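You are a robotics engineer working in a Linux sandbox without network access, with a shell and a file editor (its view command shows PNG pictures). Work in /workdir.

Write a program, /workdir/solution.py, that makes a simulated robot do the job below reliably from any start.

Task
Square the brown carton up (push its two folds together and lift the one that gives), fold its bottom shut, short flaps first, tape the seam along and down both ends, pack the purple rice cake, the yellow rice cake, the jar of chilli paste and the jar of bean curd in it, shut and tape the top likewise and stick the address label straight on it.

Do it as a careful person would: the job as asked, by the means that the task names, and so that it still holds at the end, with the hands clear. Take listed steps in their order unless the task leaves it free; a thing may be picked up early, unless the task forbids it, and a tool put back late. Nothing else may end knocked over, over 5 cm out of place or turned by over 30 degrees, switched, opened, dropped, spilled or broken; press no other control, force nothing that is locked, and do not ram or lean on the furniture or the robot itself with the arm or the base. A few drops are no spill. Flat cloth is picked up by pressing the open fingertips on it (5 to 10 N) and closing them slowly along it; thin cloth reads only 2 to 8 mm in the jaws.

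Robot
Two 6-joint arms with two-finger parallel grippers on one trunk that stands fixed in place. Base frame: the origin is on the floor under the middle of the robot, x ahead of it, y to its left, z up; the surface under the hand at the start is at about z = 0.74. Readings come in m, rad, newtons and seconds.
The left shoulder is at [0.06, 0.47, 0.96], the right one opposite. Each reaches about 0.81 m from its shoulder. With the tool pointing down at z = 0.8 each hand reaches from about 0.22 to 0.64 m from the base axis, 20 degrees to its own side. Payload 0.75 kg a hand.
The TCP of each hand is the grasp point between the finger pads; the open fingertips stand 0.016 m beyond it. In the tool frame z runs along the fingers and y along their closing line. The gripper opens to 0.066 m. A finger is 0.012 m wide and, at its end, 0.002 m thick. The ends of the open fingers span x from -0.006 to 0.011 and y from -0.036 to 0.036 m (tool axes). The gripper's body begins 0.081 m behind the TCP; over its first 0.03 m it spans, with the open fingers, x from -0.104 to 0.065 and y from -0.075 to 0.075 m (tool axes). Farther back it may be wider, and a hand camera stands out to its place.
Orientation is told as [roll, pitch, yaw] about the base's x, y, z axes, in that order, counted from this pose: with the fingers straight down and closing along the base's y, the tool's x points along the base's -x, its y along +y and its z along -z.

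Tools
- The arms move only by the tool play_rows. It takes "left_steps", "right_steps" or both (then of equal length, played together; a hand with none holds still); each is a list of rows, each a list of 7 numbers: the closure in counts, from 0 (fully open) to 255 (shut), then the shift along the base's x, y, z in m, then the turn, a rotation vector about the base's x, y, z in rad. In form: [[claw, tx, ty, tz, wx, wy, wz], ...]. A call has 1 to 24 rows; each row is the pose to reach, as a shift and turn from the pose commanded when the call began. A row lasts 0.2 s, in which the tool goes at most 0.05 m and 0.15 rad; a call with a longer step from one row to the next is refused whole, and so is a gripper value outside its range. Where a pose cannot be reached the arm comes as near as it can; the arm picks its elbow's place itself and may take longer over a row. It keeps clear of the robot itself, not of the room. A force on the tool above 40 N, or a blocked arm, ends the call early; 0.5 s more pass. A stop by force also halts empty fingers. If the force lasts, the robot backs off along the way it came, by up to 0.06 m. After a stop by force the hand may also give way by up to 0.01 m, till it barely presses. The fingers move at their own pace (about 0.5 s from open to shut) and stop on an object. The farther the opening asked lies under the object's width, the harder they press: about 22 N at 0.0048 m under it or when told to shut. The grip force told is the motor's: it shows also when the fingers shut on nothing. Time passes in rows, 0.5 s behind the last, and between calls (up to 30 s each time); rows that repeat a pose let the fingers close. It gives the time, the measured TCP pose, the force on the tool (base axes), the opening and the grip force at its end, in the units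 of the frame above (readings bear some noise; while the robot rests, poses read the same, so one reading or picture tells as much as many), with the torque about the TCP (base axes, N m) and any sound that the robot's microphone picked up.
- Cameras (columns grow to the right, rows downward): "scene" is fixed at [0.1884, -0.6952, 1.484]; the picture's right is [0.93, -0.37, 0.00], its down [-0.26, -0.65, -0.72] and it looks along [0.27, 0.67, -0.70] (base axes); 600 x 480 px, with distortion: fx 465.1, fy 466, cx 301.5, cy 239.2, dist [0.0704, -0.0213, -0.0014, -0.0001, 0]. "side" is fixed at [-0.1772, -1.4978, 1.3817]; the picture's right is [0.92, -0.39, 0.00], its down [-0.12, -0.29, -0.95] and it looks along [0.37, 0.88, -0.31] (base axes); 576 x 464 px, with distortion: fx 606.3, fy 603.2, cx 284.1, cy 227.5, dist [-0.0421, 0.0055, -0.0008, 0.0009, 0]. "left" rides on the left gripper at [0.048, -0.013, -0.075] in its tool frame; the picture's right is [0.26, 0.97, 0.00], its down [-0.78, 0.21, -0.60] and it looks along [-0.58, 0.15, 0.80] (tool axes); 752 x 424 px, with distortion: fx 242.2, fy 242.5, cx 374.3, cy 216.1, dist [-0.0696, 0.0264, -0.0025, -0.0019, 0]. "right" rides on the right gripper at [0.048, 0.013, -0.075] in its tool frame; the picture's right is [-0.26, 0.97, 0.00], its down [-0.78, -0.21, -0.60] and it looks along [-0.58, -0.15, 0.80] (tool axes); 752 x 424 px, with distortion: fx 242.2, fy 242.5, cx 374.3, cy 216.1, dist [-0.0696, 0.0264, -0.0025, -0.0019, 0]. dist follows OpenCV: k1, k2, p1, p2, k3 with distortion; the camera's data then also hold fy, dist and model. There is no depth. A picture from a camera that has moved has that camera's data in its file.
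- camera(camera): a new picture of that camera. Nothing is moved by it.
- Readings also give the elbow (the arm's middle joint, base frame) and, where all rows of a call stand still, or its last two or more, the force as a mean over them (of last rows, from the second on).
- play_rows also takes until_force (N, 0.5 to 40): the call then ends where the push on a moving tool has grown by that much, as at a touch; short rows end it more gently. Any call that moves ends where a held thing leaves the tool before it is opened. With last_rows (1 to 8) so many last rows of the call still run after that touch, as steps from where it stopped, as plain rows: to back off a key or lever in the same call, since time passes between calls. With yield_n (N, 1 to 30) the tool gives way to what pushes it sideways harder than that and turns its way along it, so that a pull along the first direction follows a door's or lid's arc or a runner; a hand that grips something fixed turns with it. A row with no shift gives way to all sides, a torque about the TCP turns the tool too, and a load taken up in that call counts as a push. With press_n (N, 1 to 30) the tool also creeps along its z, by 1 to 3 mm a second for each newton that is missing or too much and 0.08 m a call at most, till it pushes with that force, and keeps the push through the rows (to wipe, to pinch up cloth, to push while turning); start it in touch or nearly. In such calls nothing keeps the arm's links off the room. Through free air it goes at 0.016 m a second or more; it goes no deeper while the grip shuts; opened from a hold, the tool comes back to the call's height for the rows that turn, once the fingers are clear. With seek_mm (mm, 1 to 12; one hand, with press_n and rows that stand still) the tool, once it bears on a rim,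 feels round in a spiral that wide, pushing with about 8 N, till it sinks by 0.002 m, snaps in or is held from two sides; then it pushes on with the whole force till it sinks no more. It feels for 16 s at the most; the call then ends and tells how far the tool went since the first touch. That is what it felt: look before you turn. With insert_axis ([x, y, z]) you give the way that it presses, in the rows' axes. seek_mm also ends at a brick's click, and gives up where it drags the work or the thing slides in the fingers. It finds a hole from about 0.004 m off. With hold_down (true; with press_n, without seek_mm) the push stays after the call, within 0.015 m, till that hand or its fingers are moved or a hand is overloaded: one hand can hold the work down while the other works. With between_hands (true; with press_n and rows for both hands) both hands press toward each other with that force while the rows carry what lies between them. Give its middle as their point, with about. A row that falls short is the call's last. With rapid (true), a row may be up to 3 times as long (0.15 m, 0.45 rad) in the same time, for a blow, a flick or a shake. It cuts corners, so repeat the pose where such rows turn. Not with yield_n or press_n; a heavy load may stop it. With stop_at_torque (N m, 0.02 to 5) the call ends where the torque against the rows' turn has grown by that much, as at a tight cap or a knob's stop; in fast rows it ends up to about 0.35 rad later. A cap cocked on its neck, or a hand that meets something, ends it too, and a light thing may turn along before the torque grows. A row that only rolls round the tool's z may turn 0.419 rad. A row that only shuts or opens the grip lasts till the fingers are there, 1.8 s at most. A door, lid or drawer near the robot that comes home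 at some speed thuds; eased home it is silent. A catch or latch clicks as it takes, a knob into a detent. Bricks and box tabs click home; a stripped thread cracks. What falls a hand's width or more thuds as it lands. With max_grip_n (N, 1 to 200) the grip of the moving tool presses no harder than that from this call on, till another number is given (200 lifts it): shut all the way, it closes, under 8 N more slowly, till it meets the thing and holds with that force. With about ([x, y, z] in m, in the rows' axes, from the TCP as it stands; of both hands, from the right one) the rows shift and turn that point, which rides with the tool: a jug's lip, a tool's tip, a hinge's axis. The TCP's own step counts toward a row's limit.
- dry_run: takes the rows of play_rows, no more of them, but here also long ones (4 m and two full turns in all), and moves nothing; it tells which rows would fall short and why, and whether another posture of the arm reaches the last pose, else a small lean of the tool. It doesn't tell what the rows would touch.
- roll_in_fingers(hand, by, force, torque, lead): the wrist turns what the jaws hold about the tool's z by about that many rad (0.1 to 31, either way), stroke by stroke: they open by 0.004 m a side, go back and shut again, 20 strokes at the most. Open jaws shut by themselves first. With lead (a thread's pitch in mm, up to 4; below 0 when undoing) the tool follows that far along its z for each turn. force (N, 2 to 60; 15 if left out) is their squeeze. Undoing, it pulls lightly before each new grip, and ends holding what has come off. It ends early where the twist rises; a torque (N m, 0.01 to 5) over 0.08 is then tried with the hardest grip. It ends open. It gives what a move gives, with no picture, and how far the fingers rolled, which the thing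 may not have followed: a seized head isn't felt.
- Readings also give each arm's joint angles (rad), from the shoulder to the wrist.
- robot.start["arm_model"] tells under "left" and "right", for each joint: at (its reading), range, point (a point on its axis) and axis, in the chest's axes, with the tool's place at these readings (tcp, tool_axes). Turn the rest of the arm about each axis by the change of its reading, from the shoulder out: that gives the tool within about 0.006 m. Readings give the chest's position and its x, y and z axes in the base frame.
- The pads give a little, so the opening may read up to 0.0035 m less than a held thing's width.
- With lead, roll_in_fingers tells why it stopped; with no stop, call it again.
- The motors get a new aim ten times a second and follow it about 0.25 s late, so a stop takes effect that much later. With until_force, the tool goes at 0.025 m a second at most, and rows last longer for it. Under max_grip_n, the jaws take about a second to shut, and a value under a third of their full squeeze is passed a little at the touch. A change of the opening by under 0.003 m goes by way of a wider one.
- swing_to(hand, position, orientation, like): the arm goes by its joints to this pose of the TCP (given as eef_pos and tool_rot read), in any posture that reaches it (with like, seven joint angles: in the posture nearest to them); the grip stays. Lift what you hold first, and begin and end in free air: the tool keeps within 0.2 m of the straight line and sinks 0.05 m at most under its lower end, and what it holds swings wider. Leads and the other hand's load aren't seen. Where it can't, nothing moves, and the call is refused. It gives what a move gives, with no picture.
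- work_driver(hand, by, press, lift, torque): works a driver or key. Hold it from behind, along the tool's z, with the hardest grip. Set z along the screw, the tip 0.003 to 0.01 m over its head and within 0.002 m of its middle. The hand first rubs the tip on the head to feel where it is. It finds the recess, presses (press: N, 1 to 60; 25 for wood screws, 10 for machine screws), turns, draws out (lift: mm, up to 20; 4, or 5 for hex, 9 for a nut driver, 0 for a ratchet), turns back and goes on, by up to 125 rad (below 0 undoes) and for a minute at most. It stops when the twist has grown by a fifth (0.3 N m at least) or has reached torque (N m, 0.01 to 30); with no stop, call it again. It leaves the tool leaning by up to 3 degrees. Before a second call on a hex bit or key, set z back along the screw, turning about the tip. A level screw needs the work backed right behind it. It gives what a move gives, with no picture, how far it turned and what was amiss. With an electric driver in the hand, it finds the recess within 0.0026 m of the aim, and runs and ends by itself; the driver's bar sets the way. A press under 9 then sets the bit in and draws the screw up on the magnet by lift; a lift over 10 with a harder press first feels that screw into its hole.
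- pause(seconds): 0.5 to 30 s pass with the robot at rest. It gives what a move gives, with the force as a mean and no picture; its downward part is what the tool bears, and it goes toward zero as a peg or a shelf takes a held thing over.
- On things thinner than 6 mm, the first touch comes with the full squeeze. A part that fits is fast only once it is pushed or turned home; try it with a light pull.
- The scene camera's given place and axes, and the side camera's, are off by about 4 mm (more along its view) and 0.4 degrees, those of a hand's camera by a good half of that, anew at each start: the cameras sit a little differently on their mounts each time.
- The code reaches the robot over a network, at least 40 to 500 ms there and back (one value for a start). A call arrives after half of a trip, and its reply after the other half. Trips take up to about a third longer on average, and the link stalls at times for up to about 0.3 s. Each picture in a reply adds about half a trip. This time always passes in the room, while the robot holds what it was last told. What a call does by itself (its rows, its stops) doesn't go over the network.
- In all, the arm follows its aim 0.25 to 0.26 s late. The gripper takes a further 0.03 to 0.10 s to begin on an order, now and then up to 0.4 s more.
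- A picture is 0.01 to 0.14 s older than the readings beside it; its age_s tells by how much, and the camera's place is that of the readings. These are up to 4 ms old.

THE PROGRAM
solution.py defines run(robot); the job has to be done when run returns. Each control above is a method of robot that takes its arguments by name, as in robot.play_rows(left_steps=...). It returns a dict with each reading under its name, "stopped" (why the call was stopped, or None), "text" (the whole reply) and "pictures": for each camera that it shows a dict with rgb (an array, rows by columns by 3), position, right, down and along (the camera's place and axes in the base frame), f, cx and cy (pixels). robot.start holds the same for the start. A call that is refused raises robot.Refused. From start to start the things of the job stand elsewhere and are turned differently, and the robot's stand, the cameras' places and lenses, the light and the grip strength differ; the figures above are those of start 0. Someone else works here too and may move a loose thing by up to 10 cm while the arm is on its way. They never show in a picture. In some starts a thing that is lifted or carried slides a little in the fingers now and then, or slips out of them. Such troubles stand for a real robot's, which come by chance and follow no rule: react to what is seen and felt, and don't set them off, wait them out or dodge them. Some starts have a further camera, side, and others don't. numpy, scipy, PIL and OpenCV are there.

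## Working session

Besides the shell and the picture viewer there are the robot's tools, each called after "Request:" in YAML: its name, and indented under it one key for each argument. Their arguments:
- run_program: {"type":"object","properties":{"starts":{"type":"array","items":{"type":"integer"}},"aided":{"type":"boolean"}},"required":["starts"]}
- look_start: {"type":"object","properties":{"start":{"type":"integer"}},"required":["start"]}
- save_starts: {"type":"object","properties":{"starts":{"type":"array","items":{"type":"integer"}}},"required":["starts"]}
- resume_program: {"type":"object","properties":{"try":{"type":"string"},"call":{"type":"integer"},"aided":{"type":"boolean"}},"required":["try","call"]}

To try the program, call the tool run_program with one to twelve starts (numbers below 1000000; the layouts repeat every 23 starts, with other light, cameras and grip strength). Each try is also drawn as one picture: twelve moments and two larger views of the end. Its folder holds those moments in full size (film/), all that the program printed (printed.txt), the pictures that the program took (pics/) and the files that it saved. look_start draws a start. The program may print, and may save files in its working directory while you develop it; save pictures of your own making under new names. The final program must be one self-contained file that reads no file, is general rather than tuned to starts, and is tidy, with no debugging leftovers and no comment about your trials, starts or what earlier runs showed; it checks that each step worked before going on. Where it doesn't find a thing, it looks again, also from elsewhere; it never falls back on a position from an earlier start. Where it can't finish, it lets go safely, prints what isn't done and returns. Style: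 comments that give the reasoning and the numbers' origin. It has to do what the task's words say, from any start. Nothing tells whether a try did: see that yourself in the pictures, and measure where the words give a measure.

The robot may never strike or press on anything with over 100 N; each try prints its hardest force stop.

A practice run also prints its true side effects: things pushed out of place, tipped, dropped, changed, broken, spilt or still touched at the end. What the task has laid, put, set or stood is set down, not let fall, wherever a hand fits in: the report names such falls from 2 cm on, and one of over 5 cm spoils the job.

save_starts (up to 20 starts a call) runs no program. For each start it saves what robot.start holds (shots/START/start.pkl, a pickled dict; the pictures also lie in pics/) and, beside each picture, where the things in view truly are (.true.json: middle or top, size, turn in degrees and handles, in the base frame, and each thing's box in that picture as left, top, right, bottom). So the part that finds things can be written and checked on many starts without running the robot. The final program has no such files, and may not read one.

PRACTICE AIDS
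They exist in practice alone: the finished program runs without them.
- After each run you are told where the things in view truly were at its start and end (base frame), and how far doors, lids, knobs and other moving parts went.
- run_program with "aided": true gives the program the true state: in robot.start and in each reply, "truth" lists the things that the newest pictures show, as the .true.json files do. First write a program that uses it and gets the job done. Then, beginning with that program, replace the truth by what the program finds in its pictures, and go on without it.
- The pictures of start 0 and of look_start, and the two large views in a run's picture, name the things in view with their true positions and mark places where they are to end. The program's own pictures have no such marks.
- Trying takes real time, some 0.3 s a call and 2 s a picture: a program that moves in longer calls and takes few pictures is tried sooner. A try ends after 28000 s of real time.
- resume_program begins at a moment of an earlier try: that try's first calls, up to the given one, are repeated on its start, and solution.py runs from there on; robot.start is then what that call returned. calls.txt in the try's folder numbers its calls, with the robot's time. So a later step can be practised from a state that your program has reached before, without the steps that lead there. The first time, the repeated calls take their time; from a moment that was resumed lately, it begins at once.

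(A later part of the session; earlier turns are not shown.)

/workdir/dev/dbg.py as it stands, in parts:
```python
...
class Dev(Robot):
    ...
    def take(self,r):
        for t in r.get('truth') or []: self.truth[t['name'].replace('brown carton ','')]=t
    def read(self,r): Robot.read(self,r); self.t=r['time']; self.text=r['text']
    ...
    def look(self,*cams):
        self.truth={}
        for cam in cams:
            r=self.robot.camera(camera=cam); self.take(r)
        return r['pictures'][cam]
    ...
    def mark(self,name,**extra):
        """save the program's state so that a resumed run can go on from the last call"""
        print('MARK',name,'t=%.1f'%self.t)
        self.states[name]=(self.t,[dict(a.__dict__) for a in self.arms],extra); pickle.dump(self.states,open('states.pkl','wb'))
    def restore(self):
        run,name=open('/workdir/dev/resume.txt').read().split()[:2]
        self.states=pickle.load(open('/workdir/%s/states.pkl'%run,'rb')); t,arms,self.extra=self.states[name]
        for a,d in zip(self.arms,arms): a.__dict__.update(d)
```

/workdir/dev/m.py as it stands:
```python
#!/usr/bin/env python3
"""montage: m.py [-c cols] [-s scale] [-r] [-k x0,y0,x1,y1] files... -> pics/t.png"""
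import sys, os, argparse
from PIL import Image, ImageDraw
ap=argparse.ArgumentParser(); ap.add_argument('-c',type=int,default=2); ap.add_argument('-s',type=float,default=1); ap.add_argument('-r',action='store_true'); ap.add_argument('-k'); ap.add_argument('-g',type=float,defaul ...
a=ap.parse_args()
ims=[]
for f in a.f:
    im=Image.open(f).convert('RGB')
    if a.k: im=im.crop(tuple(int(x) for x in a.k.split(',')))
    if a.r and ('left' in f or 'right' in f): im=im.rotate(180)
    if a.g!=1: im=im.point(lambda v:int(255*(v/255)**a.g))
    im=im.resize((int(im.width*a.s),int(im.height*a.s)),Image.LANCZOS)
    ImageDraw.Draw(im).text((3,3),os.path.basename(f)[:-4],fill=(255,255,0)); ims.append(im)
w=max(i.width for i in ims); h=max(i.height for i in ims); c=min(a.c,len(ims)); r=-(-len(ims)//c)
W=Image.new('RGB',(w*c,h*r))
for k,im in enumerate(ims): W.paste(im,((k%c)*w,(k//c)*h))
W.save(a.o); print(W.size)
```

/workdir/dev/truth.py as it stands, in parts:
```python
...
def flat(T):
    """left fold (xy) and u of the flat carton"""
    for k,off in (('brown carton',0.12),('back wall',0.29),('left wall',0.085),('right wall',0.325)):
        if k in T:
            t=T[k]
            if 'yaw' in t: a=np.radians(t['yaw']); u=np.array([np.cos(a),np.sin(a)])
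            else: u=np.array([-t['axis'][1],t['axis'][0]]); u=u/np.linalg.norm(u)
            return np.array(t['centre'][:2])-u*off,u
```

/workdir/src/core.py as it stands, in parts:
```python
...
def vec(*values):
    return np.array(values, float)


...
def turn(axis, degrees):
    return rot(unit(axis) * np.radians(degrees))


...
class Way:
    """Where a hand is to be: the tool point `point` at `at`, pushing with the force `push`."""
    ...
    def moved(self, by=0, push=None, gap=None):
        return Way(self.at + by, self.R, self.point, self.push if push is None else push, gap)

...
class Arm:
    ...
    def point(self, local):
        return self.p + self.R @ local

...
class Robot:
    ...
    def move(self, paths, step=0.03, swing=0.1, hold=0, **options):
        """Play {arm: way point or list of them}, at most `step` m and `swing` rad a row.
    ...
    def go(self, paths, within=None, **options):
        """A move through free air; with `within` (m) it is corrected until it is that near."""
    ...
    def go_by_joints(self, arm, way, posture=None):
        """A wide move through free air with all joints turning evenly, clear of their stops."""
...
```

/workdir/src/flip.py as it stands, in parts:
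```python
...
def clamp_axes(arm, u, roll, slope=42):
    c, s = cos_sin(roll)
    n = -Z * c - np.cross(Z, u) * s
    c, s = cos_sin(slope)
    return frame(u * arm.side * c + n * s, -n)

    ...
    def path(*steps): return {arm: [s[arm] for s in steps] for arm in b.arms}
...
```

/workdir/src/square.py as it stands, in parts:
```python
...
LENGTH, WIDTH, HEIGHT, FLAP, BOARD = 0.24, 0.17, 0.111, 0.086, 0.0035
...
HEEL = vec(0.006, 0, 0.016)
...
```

View /workdir/pics/t.png

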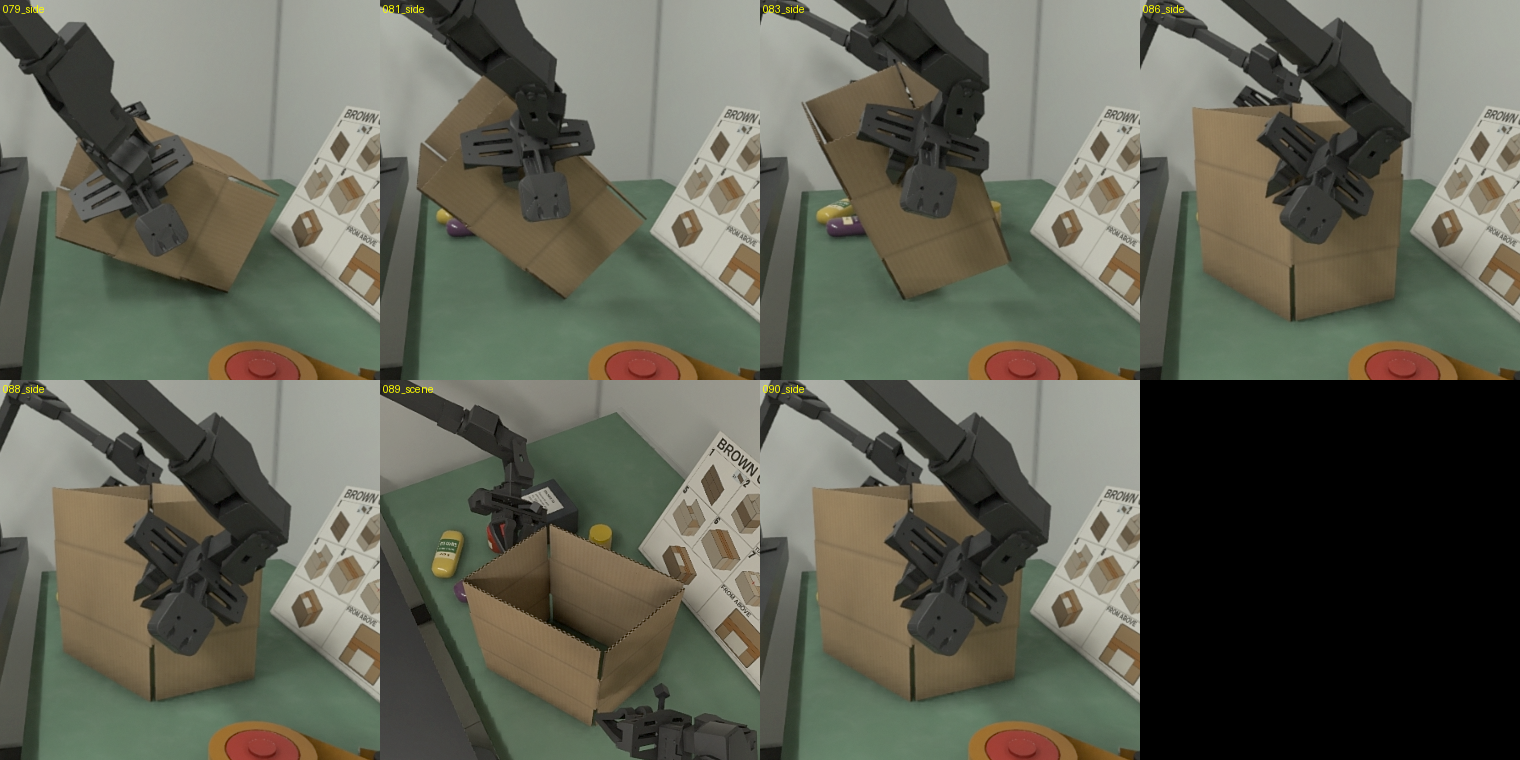

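```bash
cd /workdir; cat > solution.py <<'E'
import sys; sys.path.insert(0,'/workdir/dev')
from dbg import *
from flip import *
def run(robot):
    b=Dev(robot); b.look('scene','side')
    c=b.truth['brown carton']; u=turn(Z,c['yaw'])@X; v=np.cross(Z,u)
    for a in b.arms: a.adrift=True
    b.go({b.right: b.right.goal.moved(Z*0.03+u*0.03), b.left:b.left.goal.moved(Z*0.01)})
    centre=vec(*c['centre'][:2],0.8285); first=-50
    def ways(at, roll, out, force):
        return {arm: Way(at - u * arm.side * (LENGTH / 2 + BOARD + out), clamp_axes(arm, u, roll), HEEL, u * arm.side * force, 0.01) for arm in b.arms}
    for arm, way in ways(centre + Z * 0.09, first, 0.06, 0).items(): b.go_by_joints(arm, way)
    b.go(ways(centre, first, 0.015, 0), within=0.002)
    b.move(ways(centre, first, 0.004, 8), step=0.005)
    def rep(tag):
        b.look('side'); t=b.truth; print(tag,'t%.1f'%b.t,t['right wall']['centre'],t['right wall']['now'],t.get('brown carton',{}).get('centre'),t.get('brown carton',{}).get('tilt'),b.left.point(HEEL),b.right.point(HEEL),b.right.force.round())
    rep('clamped')
    for h,roll in ((0.03,-50),(0.12,-50),(0.12,-20),(0.12,10),(0.12,40)):
        b.move(ways(centre+Z*h, roll, 0.004, 8), step=0.03); rep((h,roll))
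        b.read(robot.pause(seconds=3)); rep('  later')
E
```

```text
(no output)
```

Request:
resume_program:
  try: "023_start16"
  call: 49
  aided: true

```text
start 16: the program ran to its end; ended at 128 s after 34 calls; force stops 0; side effects: pc carton left is still touched; pc carton right bottom is still touched; picture: runs/031_start16/film.png
truly, at the start (base frame, m): brown carton middle [0.41, -0.015, 0.742], turned -90.0 degrees; purple rice cake middle [0.335, 0.185, 0.758], turned -87.0 degrees; brown carton inside top [0.36, -0.015, 0.828], turned -90.0 degrees; yellow rice cake middle [0.302, 0.298, 0.758], turned -35.0 degrees; jar of chilli paste middle [0.42, 0.278, 0.769], turned 174.0 degrees; jar of bean curd middle [0.616, 0.156, 0.769], turned 180.0 degrees; address label middle [0.515, 0.285, 0.815], turned -90.0 degrees; brown carton left bottom flap middle [0.315, 0.02, 0.749], turned to 0.0 degrees (shut 90.0, open 0.0); brown carton front bottom flap middle [0.311, -0.015, 0.742], turned to 0.0 degrees (shut 90.0, open 0.0); brown carton left wall middle [0.41, 0.02, 0.749], turned to 2.0 degrees (shut 90.0, open 0.0); brown carton back bottom flap middle [0.311, -0.185, 0.752], turned to 0.0 degrees (shut 90.0, open 0.0); brown carton back wall middle [0.41, -0.185, 0.752], turned to 178.0 degrees (shut 90.0, open 0.0); brown carton left top flap middle [0.505, 0.02, 0.749], turned to 0.0 degrees (shut 90.0, open 0.0); brown carton front top flap middle [0.509, -0.015, 0.742], turned to 0.0 degrees (shut 90.0, open 0.0); brown carton right bottom flap middle [0.315, -0.22, 0.745], turned to -0.0 degrees (shut 90.0, open 0.0); brown carton right wall middle [0.41, -0.22, 0.745], turned to 2.0 degrees (shut 90.0,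 open 0.0)
truly, at the end (base frame, m): brown carton middle [0.374, -0.001, 0.896], turned -72.0 degrees; purple rice cake middle [0.335, 0.185, 0.758], turned -87.0 degrees; brown carton inside top [0.456, 0.017, 0.951], turned -72.0 degrees; yellow rice cake middle [0.302, 0.298, 0.758], turned -35.0 degrees; jar of bean curd middle [0.616, 0.156, 0.769], turned 180.0 degrees; address label middle [0.515, 0.285, 0.815], turned -90.0 degrees; brown carton left bottom flap middle [0.422, 0.086, 1.007], turned to 0.0 degrees (shut 90.0, open 0.0); brown carton left wall middle [0.424, 0.101, 0.913], turned to 63.1 degrees (shut 90.0, open 0.0); brown carton right bottom flap middle [0.494, -0.143, 0.973], turned to 1.4 degrees (shut 90.0, open 0.0); brown carton right wall middle [0.496, -0.129, 0.879], turned to 63.1 degrees (shut 90.0, open 0.0); brown carton left top flap middle [0.426, 0.115, 0.82], turned to 0.0 degrees (shut 90.0, open 0.0); brown carton front bottom flap middle [0.372, -0.016, 0.994], turned to 0.5 degrees (shut 90.0, open 0.0); brown carton back bottom flap middle [0.543, -0.042, 0.994], turned to 0.0 degrees (shut 90.0, open 0.0); brown carton back wall middle [0.546, -0.027, 0.896], turned to 116.9 degrees (shut 90.0, open 0.0); brown carton right top flap middle [0.498, -0.114, 0.785], turned to 0.0 degrees (shut 90.0, open 0.0); brown carton front top flap middle [0.377, 0.014, 0.799], turned to 0.2 degrees (shut 90.0, open 0.0)
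truly, parts that move: brown carton left bottom flap turns from 90 (shut) to 0 (open) degrees: 0 at the start, 0 to 0 on the way, 0 at the end; brown carton front bottom flap turns from 90 (shut) to 0 (open) degrees: 0 at the start, 0 to 0.5 on the way, 0.5 at the end; brown carton left wall turns from 90 (shut) to 0 (open) degrees: 2 at the start, 2 to 89.3 on the way, 63.1 at the end; brown carton back bottom flap turns from 90 (shut) to 0 (open) degrees: 0 at the start, 0 to 0 on the way, 0 at the end; brown carton back wall turns from 90 (shut) to 0 (open) degrees: 178 at the start, 90.7 to 178 on the way, 116.9 at the end; brown carton left top flap turns from 90 (shut) to 0 (open) degrees: 0 at the start, 0 to 0 on the way, 0 at the end; brown carton front top flap turns from 90 (shut) to 0 (open) degrees: 0 at the start, 0 to 0.2 on the way, 0.2 at the end; brown carton right bottom flap turns from 90 (shut) to 0 (open) degrees: -0 at the start, -0 to 1.5 on the way, 1.4 at the end
clamped t100.6 [0.433, -0.134, 0.829] 89.3 [0.439, -0.012, 0.742] 0 [0.441 0.109 0.829] [ 0.434 -0.146  0.833] [ -4. -12.   4.]
(0.03, -50) t101.7 [0.431, -0.134, 0.852] 89.3 [0.437, -0.01, 0.766] 1 [0.44  0.109 0.855] [ 0.432 -0.146  0.856] [ 1. -8. -3.]
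  later t105.4 [0.43, -0.134, 0.852] 89.3 [0.436, -0.01, 0.767] 1 [0.439 0.109 0.855] [ 0.431 -0.146  0.856] [ 1. -6. -3.]
(0.12, -50) t106.7 [0.436, -0.135, 0.943] 89.3 [0.438, -0.012, 0.856] 1 [0.441 0.109 0.944] [ 0.435 -0.146  0.948] [ -1. -10.  -3.]
  later t110.4 [0.436, -0.135, 0.944] 89.3 [0.439, -0.012, 0.858] 1 [0.442 0.109 0.945] [ 0.435 -0.146  0.95 ] [ -1. -11.  -2.]
(0.12, -20) t112.5 [0.428, -0.138, 0.932] 89.0 [0.385, -0.009, 0.866] 31 [0.437 0.107 0.947] [ 0.433 -0.146  0.948] [ -4. -10.  -0.]
  later t116.2 [0.429, -0.138, 0.933] 89.0 [0.386, -0.009, 0.867] 31 [0.437 0.106 0.947] [ 0.434 -0.146  0.949] [ -2. -10.  -1.]
(0.12, 10) t118.2 [0.421, -0.137, 0.931] 87.6 [0.35, -0.006, 0.901] 60 [0.436 0.106 0.947] [ 0.431 -0.144  0.949] [ -4. -10.  -2.]
  later t121.9 [0.422, -0.137, 0.931] 87.2 [0.355, -0.005, 0.893] 55 [0.436 0.106 0.947] [ 0.432 -0.144  0.949] [-4. -8. -1.]
(0.12, 40) t123.8 [0.493, -0.127, 0.88] 62.4 [0.372, 0.001, 0.907] 86 [0.428 0.093 0.952] [ 0.425 -0.133  0.952] [-4. -2. -1.]
  later t127.5 [0.496, -0.129, 0.879] 63.1 [0.374, -0.001, 0.896] 86 [0.428 0.093 0.953] [ 0.426 -0.132  0.953] [-2. -2. -0.]
```

```bash
cd /workdir; ls runs/031*/pics | grep png | tr '\n' ' '; d=runs/031_start16/pics; f=($(ls $d/*side.png | sort -V | tail -9)); dev/m.py -g 0.6 -c 4 -s 1.3 -k 170,20,460,340 ${f[1]} ${f[3]} ${f[5]} ${f[7]} ; ls runs/031*/film
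```

```text
062_scene.png 063_side.png 078_side.png 080_side.png 082_side.png 085_side.png 087_side.png 090_side.png 092_side.png 094_side.png 097_side.png 099_side.png 101_side.png (1508, 416)
00_79s.png
01_80s.png
02_80s.png
03_89s.png
04_96s.png
05_101s.png
06_101s.png
07_107s.png
08_113s.png
09_122s.png
10_122s.png
11_128s.png
```

View /workdir/pics/t.png

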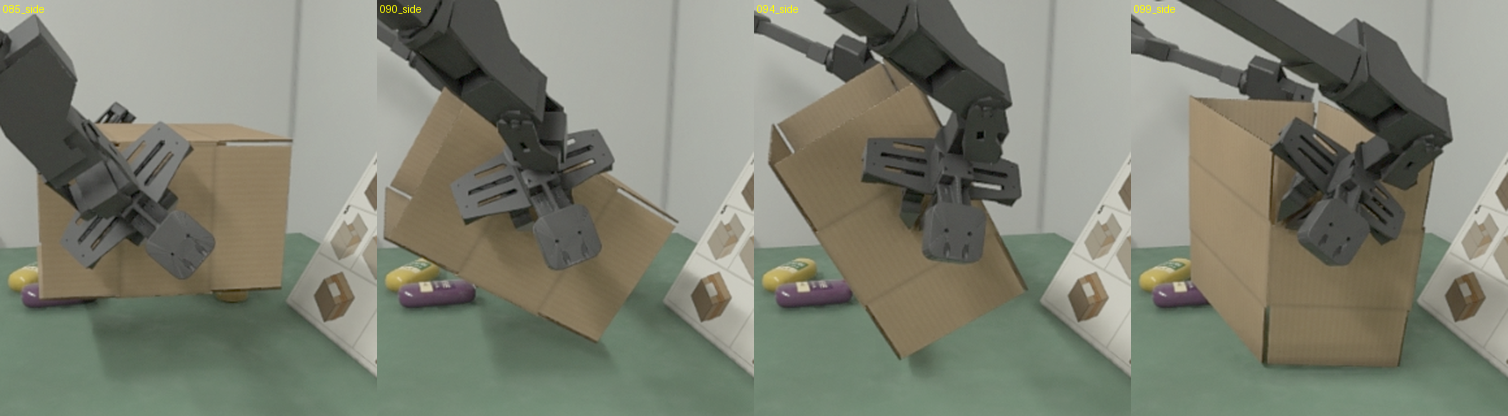

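```bash
cd /workdir; python3 - <<'E'
s=open('solution.py').read()
s=s.replace("b.look('side'); t=b.truth","b.look('left','right','scene','side'); t=b.truth")
s=s.replace("((0.03,-50),(0.12,-50),(0.12,-20),(0.12,10),(0.12,40))","((0.12,-50),(0.12,-20),(0.12,10),(0.12,22),(0.12,34))")
s=s.replace("        b.read(robot.pause(seconds=3)); rep('  later')\n","        print(np.degrees(b.left.q).round(),np.degrees(b.right.q).round(),b.left.torque,b.right.torque)\n")
s=s.replace("    rep('clamped')\n","")
open('solution.py','w').write(s)
E
```

```text
(no output)
```

Request:
resume_program:
  try: "023_start16"
  call: 49
  aided: true

```text
start 16: the program ran to its end; ended at 110 s after 38 calls; force stops 0; side effects: none; picture: runs/032_start16/film.png
truly, at the start (base frame, m): brown carton middle [0.41, -0.015, 0.742], turned -90.0 degrees; purple rice cake middle [0.335, 0.185, 0.758], turned -87.0 degrees; brown carton inside top [0.36, -0.015, 0.828], turned -90.0 degrees; yellow rice cake middle [0.302, 0.298, 0.758], turned -35.0 degrees; jar of chilli paste middle [0.42, 0.278, 0.769], turned 174.0 degrees; jar of bean curd middle [0.616, 0.156, 0.769], turned 180.0 degrees; address label middle [0.515, 0.285, 0.815], turned -90.0 degrees; brown carton left bottom flap middle [0.315, 0.02, 0.749], turned to 0.0 degrees (shut 90.0, open 0.0); brown carton front bottom flap middle [0.311, -0.015, 0.742], turned to 0.0 degrees (shut 90.0, open 0.0); brown carton left wall middle [0.41, 0.02, 0.749], turned to 2.0 degrees (shut 90.0, open 0.0); brown carton back bottom flap middle [0.311, -0.185, 0.752], turned to 0.0 degrees (shut 90.0, open 0.0); brown carton back wall middle [0.41, -0.185, 0.752], turned to 178.0 degrees (shut 90.0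, open 0.0); brown carton left top flap middle [0.505, 0.02, 0.749], turned to 0.0 degrees (shut 90.0, open 0.0); brown carton front top flap middle [0.509, -0.015, 0.742], turned to 0.0 degrees (shut 90.0, open 0.0); brown carton right bottom flap middle [0.315, -0.22, 0.745], turned to -0.0 degrees (shut 90.0, open 0.0); brown carton right wall middle [0.41, -0.22, 0.745], turned to 2.0 degrees (shut 90.0, open 0.0)
truly, at the end (base frame, m): brown carton middle [0.408, -0.004, 0.844], turned -95.0 degrees; purple rice cake middle [0.335, 0.185, 0.758], turned -87.0 degrees; yellow rice cake middle [0.302, 0.298, 0.758], turned -35.0 degrees; address label middle [0.515, 0.285, 0.815], turned -90.0 degrees; brown carton left wall middle [0.436, 0.106, 0.942], turned to 89.6 degrees (shut 90.0, open 0.0); brown carton right wall middle [0.416, -0.136, 0.915], turned to 89.6 degrees (shut 90.0, open 0.0); brown carton left top flap middle [0.528, 0.1, 0.921], turned to 0.0 degrees (shut 90.0, open 0.0); brown carton right top flap middle [0.508, -0.141, 0.894], turned to 0.0 degrees (shut 90.0, open 0.0); brown carton left bottom flap middle [0.343, 0.111, 0.962], turned to 0.0 degrees (shut 90.0, open 0.0); brown carton right bottom flap middle [0.323, -0.13, 0.935], turned to 0.0 degrees (shut 90.0, open 0.0); brown carton back wall middle [0.444, -0.026, 1.012], turned to 90.4 degrees (shut 90.0, open 0.0); brown carton back top flap middle [0.54, -0.032, 0.991], turned to 0.0 degrees (shut 90.0, open 0.0); brown carton back bottom flap middle [0.347, -0.021, 1.034], turned to 0.0 degrees (shut 90.0, open 0.0); brown carton front top flap middle [0.504, -0.009, 0.823], turned to 0.2 degrees (shut 90.0, open 0.0); brown carton front bottom flap middle [0.311, 0.002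, 0.866], turned to 0.5 degrees (shut 90.0, open 0.0); label feeder middle [0.541, 0.285, 0.777], turned -90.0 degrees
truly, parts that move: brown carton left bottom flap turns from 90 (shut) to 0 (open) degrees: 0 at the start, 0 to 0 on the way, 0 at the end; brown carton front bottom flap turns from 90 (shut) to 0 (open) degrees: 0 at the start, 0 to 0.5 on the way, 0.5 at the end; brown carton left wall turns from 90 (shut) to 0 (open) degrees: 2 at the start, 2 to 89.6 on the way, 89.6 at the end; brown carton back bottom flap turns from 90 (shut) to 0 (open) degrees: 0 at the start, 0 to 0 on the way, 0 at the end; brown carton back wall turns from 90 (shut) to 0 (open) degrees: 178 at the start, 90.4 to 178 on the way, 90.4 at the end; brown carton left top flap turns from 90 (shut) to 0 (open) degrees: 0 at the start, 0 to 0 on the way, 0 at the end; brown carton front top flap turns from 90 (shut) to 0 (open) degrees: 0 at the start, 0 to 0.2 on the way, 0.2 at the end; brown carton right bottom flap turns from 90 (shut) to 0 (open) degrees: -0 at the start, -0 to -0 on the way, 0 at the end
(0.12, -50) t101.7 [0.436, -0.136, 0.945] 88.3 [0.437, -0.011, 0.859] 1 [0.438 0.108 0.95 ] [ 0.435 -0.147  0.951] [-1. -8. -2.]
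[ 35.  11. 121. 125.  25. -16.] [ 32.   7. 128. 132.  26. -23.] [ 0.02 -0.03  0.  ] [ 0.   -0.03 -0.02]
(0.12, -20) t104.3 [0.428, -0.139, 0.928] 88.2 [0.385, -0.008, 0.864] 31 [0.436 0.106 0.949] [ 0.43  -0.147  0.948] [-3. -7. -1.]
[ 30.  15. 106.  65.  38.  62.] [ 27.   9. 115.  67.  35.  60.] [ 0.01 -0.03  0.07] [ 0.01 -0.01 -0.03]
(0.12, 10) t106.5 [0.421, -0.138, 0.921] 86.9 [0.373, -0.002, 0.868] 38 [0.435 0.104 0.951] [ 0.429 -0.146  0.948] [-4. -7. -2.]
[26. 25. 89. 55. 64. 94.] [23. 19. 98. 55. 61. 92.] [ 0.01 -0.05  0.01] [-0.02 -0.02 -0.01]
(0.12, 22) t108.3 [0.417, -0.137, 0.92] 86.9 [0.389, -0.001, 0.855] 26 [0.435 0.104 0.951] [ 0.428 -0.145  0.949] [-4. -6. -1.]
[ 25.  30.  82.  55.  74. 103.] [ 21.  24.  92.  55.  71. 100.] [ 0.08 -0.1   0.  ] [-0.05 -0.07  0.04]
(0.12, 34) t110.0 [0.418, -0.136, 0.919] 87.8 [0.406, -0.003, 0.847] 15 [0.436 0.104 0.951] [ 0.428 -0.145  0.948] [-4. -7. -0.]
[ 24.  36.  75.  57.  83. 112.] [ 20.  29.  86.  56.  80. 109.] [ 0.06 -0.05 -0.01] [-0.06 -0.07  0.05]
```

```bash
cd /workdir; d=$(ls -d runs/032*)/pics; L=($(ls $d/*left.png|sort -V|tail -5)); R=($(ls $d/*right.png|sort -V|tail -5)); S=($(ls $d/*scene.png|sort -V|tail -5)); dev/m.py -g 0.6 -c 5 -s 0.5 ${L[@]} ${R[@]} ${S[@]}
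```

```text
(1880, 720)
```

View /workdir/pics/t.png

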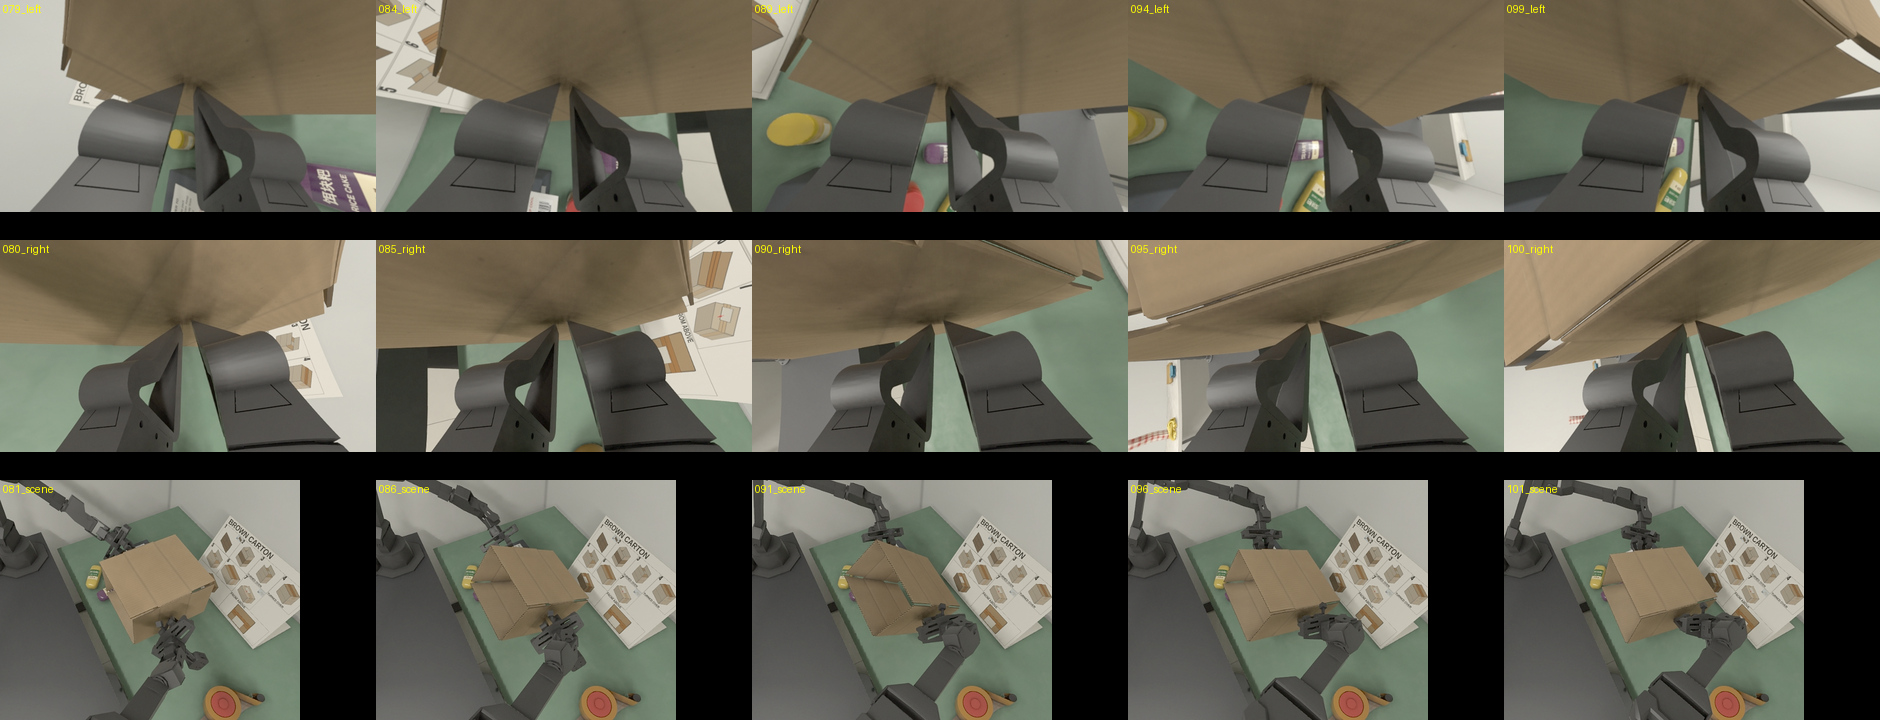

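```bash
cd /workdir; cat > solution.py <<'E'
import sys; sys.path.insert(0,'/workdir/dev')
from dbg import *
from flip import *
def run(robot):
    b=Dev(robot); b.look('scene','side')
    c=b.truth['brown carton']; u=turn(Z,c['yaw'])@X; v=np.cross(Z,u)
    for a in b.arms: a.adrift=True
    b.go({b.right: b.right.goal.moved(Z*0.03+u*0.03), b.left:b.left.goal.moved(Z*0.01)})
    centre=vec(*c['centre'][:2],0.8285)-v*0.035; first=0
    def ways(at, out, force):
        return {arm: Way(at - u * arm.side * (LENGTH / 2 + BOARD + out), clamp_axes(arm, u, first), vec(0.011,0,0.016), u * arm.side * force, 0.0) for arm in b.arms}
    for arm, way in ways(centre + Z * 0.09, 0.06, 0).items(): b.go_by_joints(arm, way)
    b.go(ways(centre, 0.015, 0), within=0.002)
    b.move(ways(centre, 0.0, 8), step=0.005)
    def rep(tag):
        b.look('left','right','side'); t=b.truth; print(tag,'t%.1f'%b.t,t['right wall']['centre'],t['left wall']['centre'],t['right wall']['now'],t.get('brown carton',{}).get('tilt'),b.left.point(b.left.goal.point),b.right.point(b.right.goal.point),b.right.force.round())
    rep('clamped')
    end=vec(0.37,-0.08,0.74)
    for t,h in ((0.3,0.06),(0.6,0.10),(1,0.125)):
        b.move(ways((centre+(end-centre)*t)*vec(1,1,0)+Z*(0.8285+h), 0.0, 8), step=0.03); rep(h)
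    b.move(ways(end+Z*0.175,0,8),step=0.01); rep('down')
    b.move(ways(end+Z*0.175,0.03,0),step=0.01); rep('free'); b.mark('upside')
E
```

```text
(no output)
```

Request:
resume_program:
  try: "023_start16"
  call: 49
  aided: true

```text
start 16: the program ran to its end; ended at 112 s after 36 calls; force stops 0; side effects: none; picture: runs/033_start16/film.png
truly, at the start (base frame, m): brown carton middle [0.41, -0.015, 0.742], turned -90.0 degrees; purple rice cake middle [0.335, 0.185, 0.758], turned -87.0 degrees; brown carton inside top [0.36, -0.015, 0.828], turned -90.0 degrees; yellow rice cake middle [0.302, 0.298, 0.758], turned -35.0 degrees; jar of chilli paste middle [0.42, 0.278, 0.769], turned 174.0 degrees; jar of bean curd middle [0.616, 0.156, 0.769], turned 180.0 degrees; address label middle [0.515, 0.285, 0.815], turned -90.0 degrees; brown carton left bottom flap middle [0.315, 0.02, 0.749], turned to 0.0 degrees (shut 90.0, open 0.0); brown carton front bottom flap middle [0.311, -0.015, 0.742], turned to 0.0 degrees (shut 90.0, open 0.0); brown carton left wall middle [0.41, 0.02, 0.749], turned to 2.0 degrees (shut 90.0, open 0.0); brown carton back bottom flap middle [0.311, -0.185, 0.752], turned to 0.0 degrees (shut 90.0, open 0.0); brown carton back wall middle [0.41, -0.185, 0.752], turned to 178.0 degrees (shut 90.0, open 0.0); brown carton left top flap middle [0.505, 0.02, 0.749], turned to 0.0 degrees (shut 90.0, open 0.0); brown carton front top flap middle [0.509, -0.015, 0.742], turned to 0.0 degrees (shut 90.0, open 0.0); brown carton right bottom flap middle [0.315, -0.22, 0.745], turned to -0.0 degrees (shut 90.0, open 0.0); brown carton right wall middle [0.41, -0.22, 0.745], turned to 2.0 degrees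 (shut 90.0, open 0.0)
truly, at the end (base frame, m): brown carton middle [0.272, -0.073, 0.881], turned -73.0 degrees; purple rice cake middle [0.335, 0.185, 0.758], turned -87.0 degrees; brown carton inside top [0.354, -0.047, 0.931], turned -73.0 degrees; yellow rice cake middle [0.302, 0.298, 0.758], turned -35.0 degrees; jar of chilli paste middle [0.42, 0.278, 0.769], turned 174.0 degrees; jar of bean curd middle [0.616, 0.156, 0.769], turned 180.0 degrees; address label middle [0.515, 0.285, 0.815], turned -90.0 degrees; brown carton right wall middle [0.394, -0.196, 0.881], turned to 67.4 degrees (shut 90.0, open 0.0); brown carton left wall middle [0.322, 0.037, 0.881], turned to 67.4 degrees (shut 90.0, open 0.0); brown carton right bottom flap middle [0.394, -0.196, 0.976], turned to 0.7 degrees (shut 90.0, open 0.0); brown carton left bottom flap middle [0.322, 0.036, 0.976], turned to 0.5 degrees (shut 90.0, open 0.0); brown carton right top flap middle [0.394, -0.196, 0.787], turned to 0.0 degrees (shut 90.0, open 0.0); brown carton left top flap middle [0.322, 0.036, 0.787], turned to 0.0 degrees (shut 90.0, open 0.0); brown carton back wall middle [0.444, -0.087, 0.881], turned to 112.6 degrees (shut 90.0, open 0.0); brown carton back bottom flap middle [0.444, -0.087, 0.98], turned to 0.0 degrees (shut 90.0, open 0.0); brown carton front bottom flap middle [0.272, -0.073, 0.98], turned to 0.5 degrees (shut 90.0, open 0.0)
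truly, parts that move: brown carton left bottom flap turns from 90 (shut) to 0 (open) degrees: 0 at the start, 0 to 0.5 on the way, 0.5 at the end; brown carton front bottom flap turns from 90 (shut) to 0 (open) degrees: 0 at the start, 0 to 0.5 on the way, 0.5 at the end; brown carton left wall turns from 90 (shut) to 0 (open) degrees: 2 at the start, 2 to 89.1 on the way, 67.4 at the end; brown carton back bottom flap turns from 90 (shut) to 0 (open) degrees: 0 at the start, 0 to 0 on the way, 0 at the end; brown carton back wall turns from 90 (shut) to 0 (open) degrees: 178 at the start, 90.9 to 178 on the way, 112.6 at the end; brown carton left top flap turns from 90 (shut) to 0 (open) degrees: 0 at the start, 0 to 0 on the way, 0 at the end; brown carton front top flap turns from 90 (shut) to 0 (open) degrees: 0 at the start, 0 to 0.2 on the way, 0.2 at the end; brown carton right bottom flap turns from 90 (shut) to 0 (open) degrees: -0 at the start, -0 to 0.7 on the way, 0.7 at the end
clamped t103.8 [0.425, -0.143, 0.848] [0.441, 0.1, 0.828] 67.8 5 [0.402 0.102 0.833] [ 0.396 -0.137  0.833] [-2. -6. -0.]
0.06 t105.3 [0.419, -0.162, 0.903] [0.418, 0.08, 0.871] 64.2 23 [0.385 0.077 0.892] [ 0.381 -0.151  0.893] [ 3. -1. -2.]
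0.1 t106.7 [0.419, -0.174, 0.91] [0.399, 0.068, 0.89] 64.7 36 [0.376 0.059 0.93 ] [ 0.373 -0.17   0.932] [ 2. -0. -1.]
0.125 t108.0 [0.394, -0.196, 0.881] [0.322, 0.037, 0.881] 67.6 90 [0.362 0.032 0.957] [ 0.359 -0.194  0.959] [ 3.  1. -1.]
down t109.8 [0.394, -0.196, 0.881] [0.322, 0.037, 0.881] 67.4 90 [0.36  0.033 0.918] [ 0.359 -0.194  0.92 ] [ 0. -1.  1.]
free t111.5 [0.394, -0.196, 0.881] [0.322, 0.037, 0.881] 67.4 90 [0.374 0.076 0.913] [ 0.362 -0.236  0.916] [ 2.  0. -1.]
MARK upside t=111.5
```

```bash
cd /workdir; d=$(ls -d runs/033*)/pics; L=($(ls $d/*left.png|sort -V|tail -6)); R=($(ls $d/*right.png|sort -V|tail -6)); S=($(ls $d/*side.png|sort -V|tail -6)); dev/m.py -g 0.6 -c 6 -s 0.42 ${L[@]} ${R[@]} ${S[@]}
```

```text
(1890, 582)
```

View /workdir/pics/t.png

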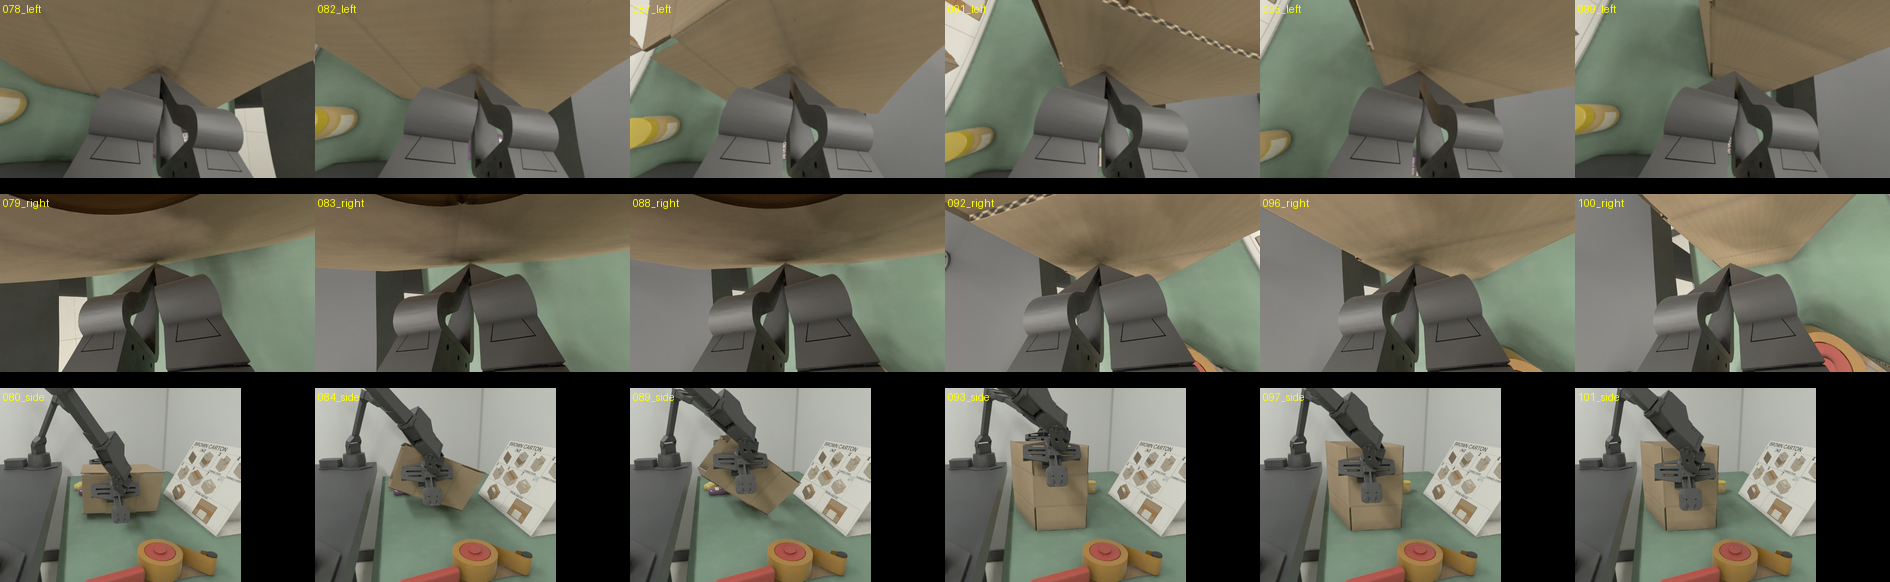

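```bash
cd /workdir; ls; ls src dev runs | head -100
```

```text
dev
pics
runs
shots
solution.py
src
start0
summ.py
dev:
__pycache__
cam.py
dbg.py
fitarm.py
flipik.py
handerr.py
kin.py
last.sh
layouts.py
lib.py
m.py
overlay.py
pr.sh
res.sh
resume.txt
steps.py
tail.py
truth.py

runs:
003_start0
004_start2
005_start0
006_start16
007_start16
008_start16
009_start16
010_start16
011_start16
012_start16
013_start16
014_start16
015_start16
016_start16
017_start16
018_start16
019_start16
020_start16
020_start2
021_start16
022_start16
023_start16
024_start16
025_start16
026_start16
027_start16
028_start16
029_start16
030_start16
031_start16
032_start16
033_start16

src:
__pycache__
core.py
flip.py
square.py
```

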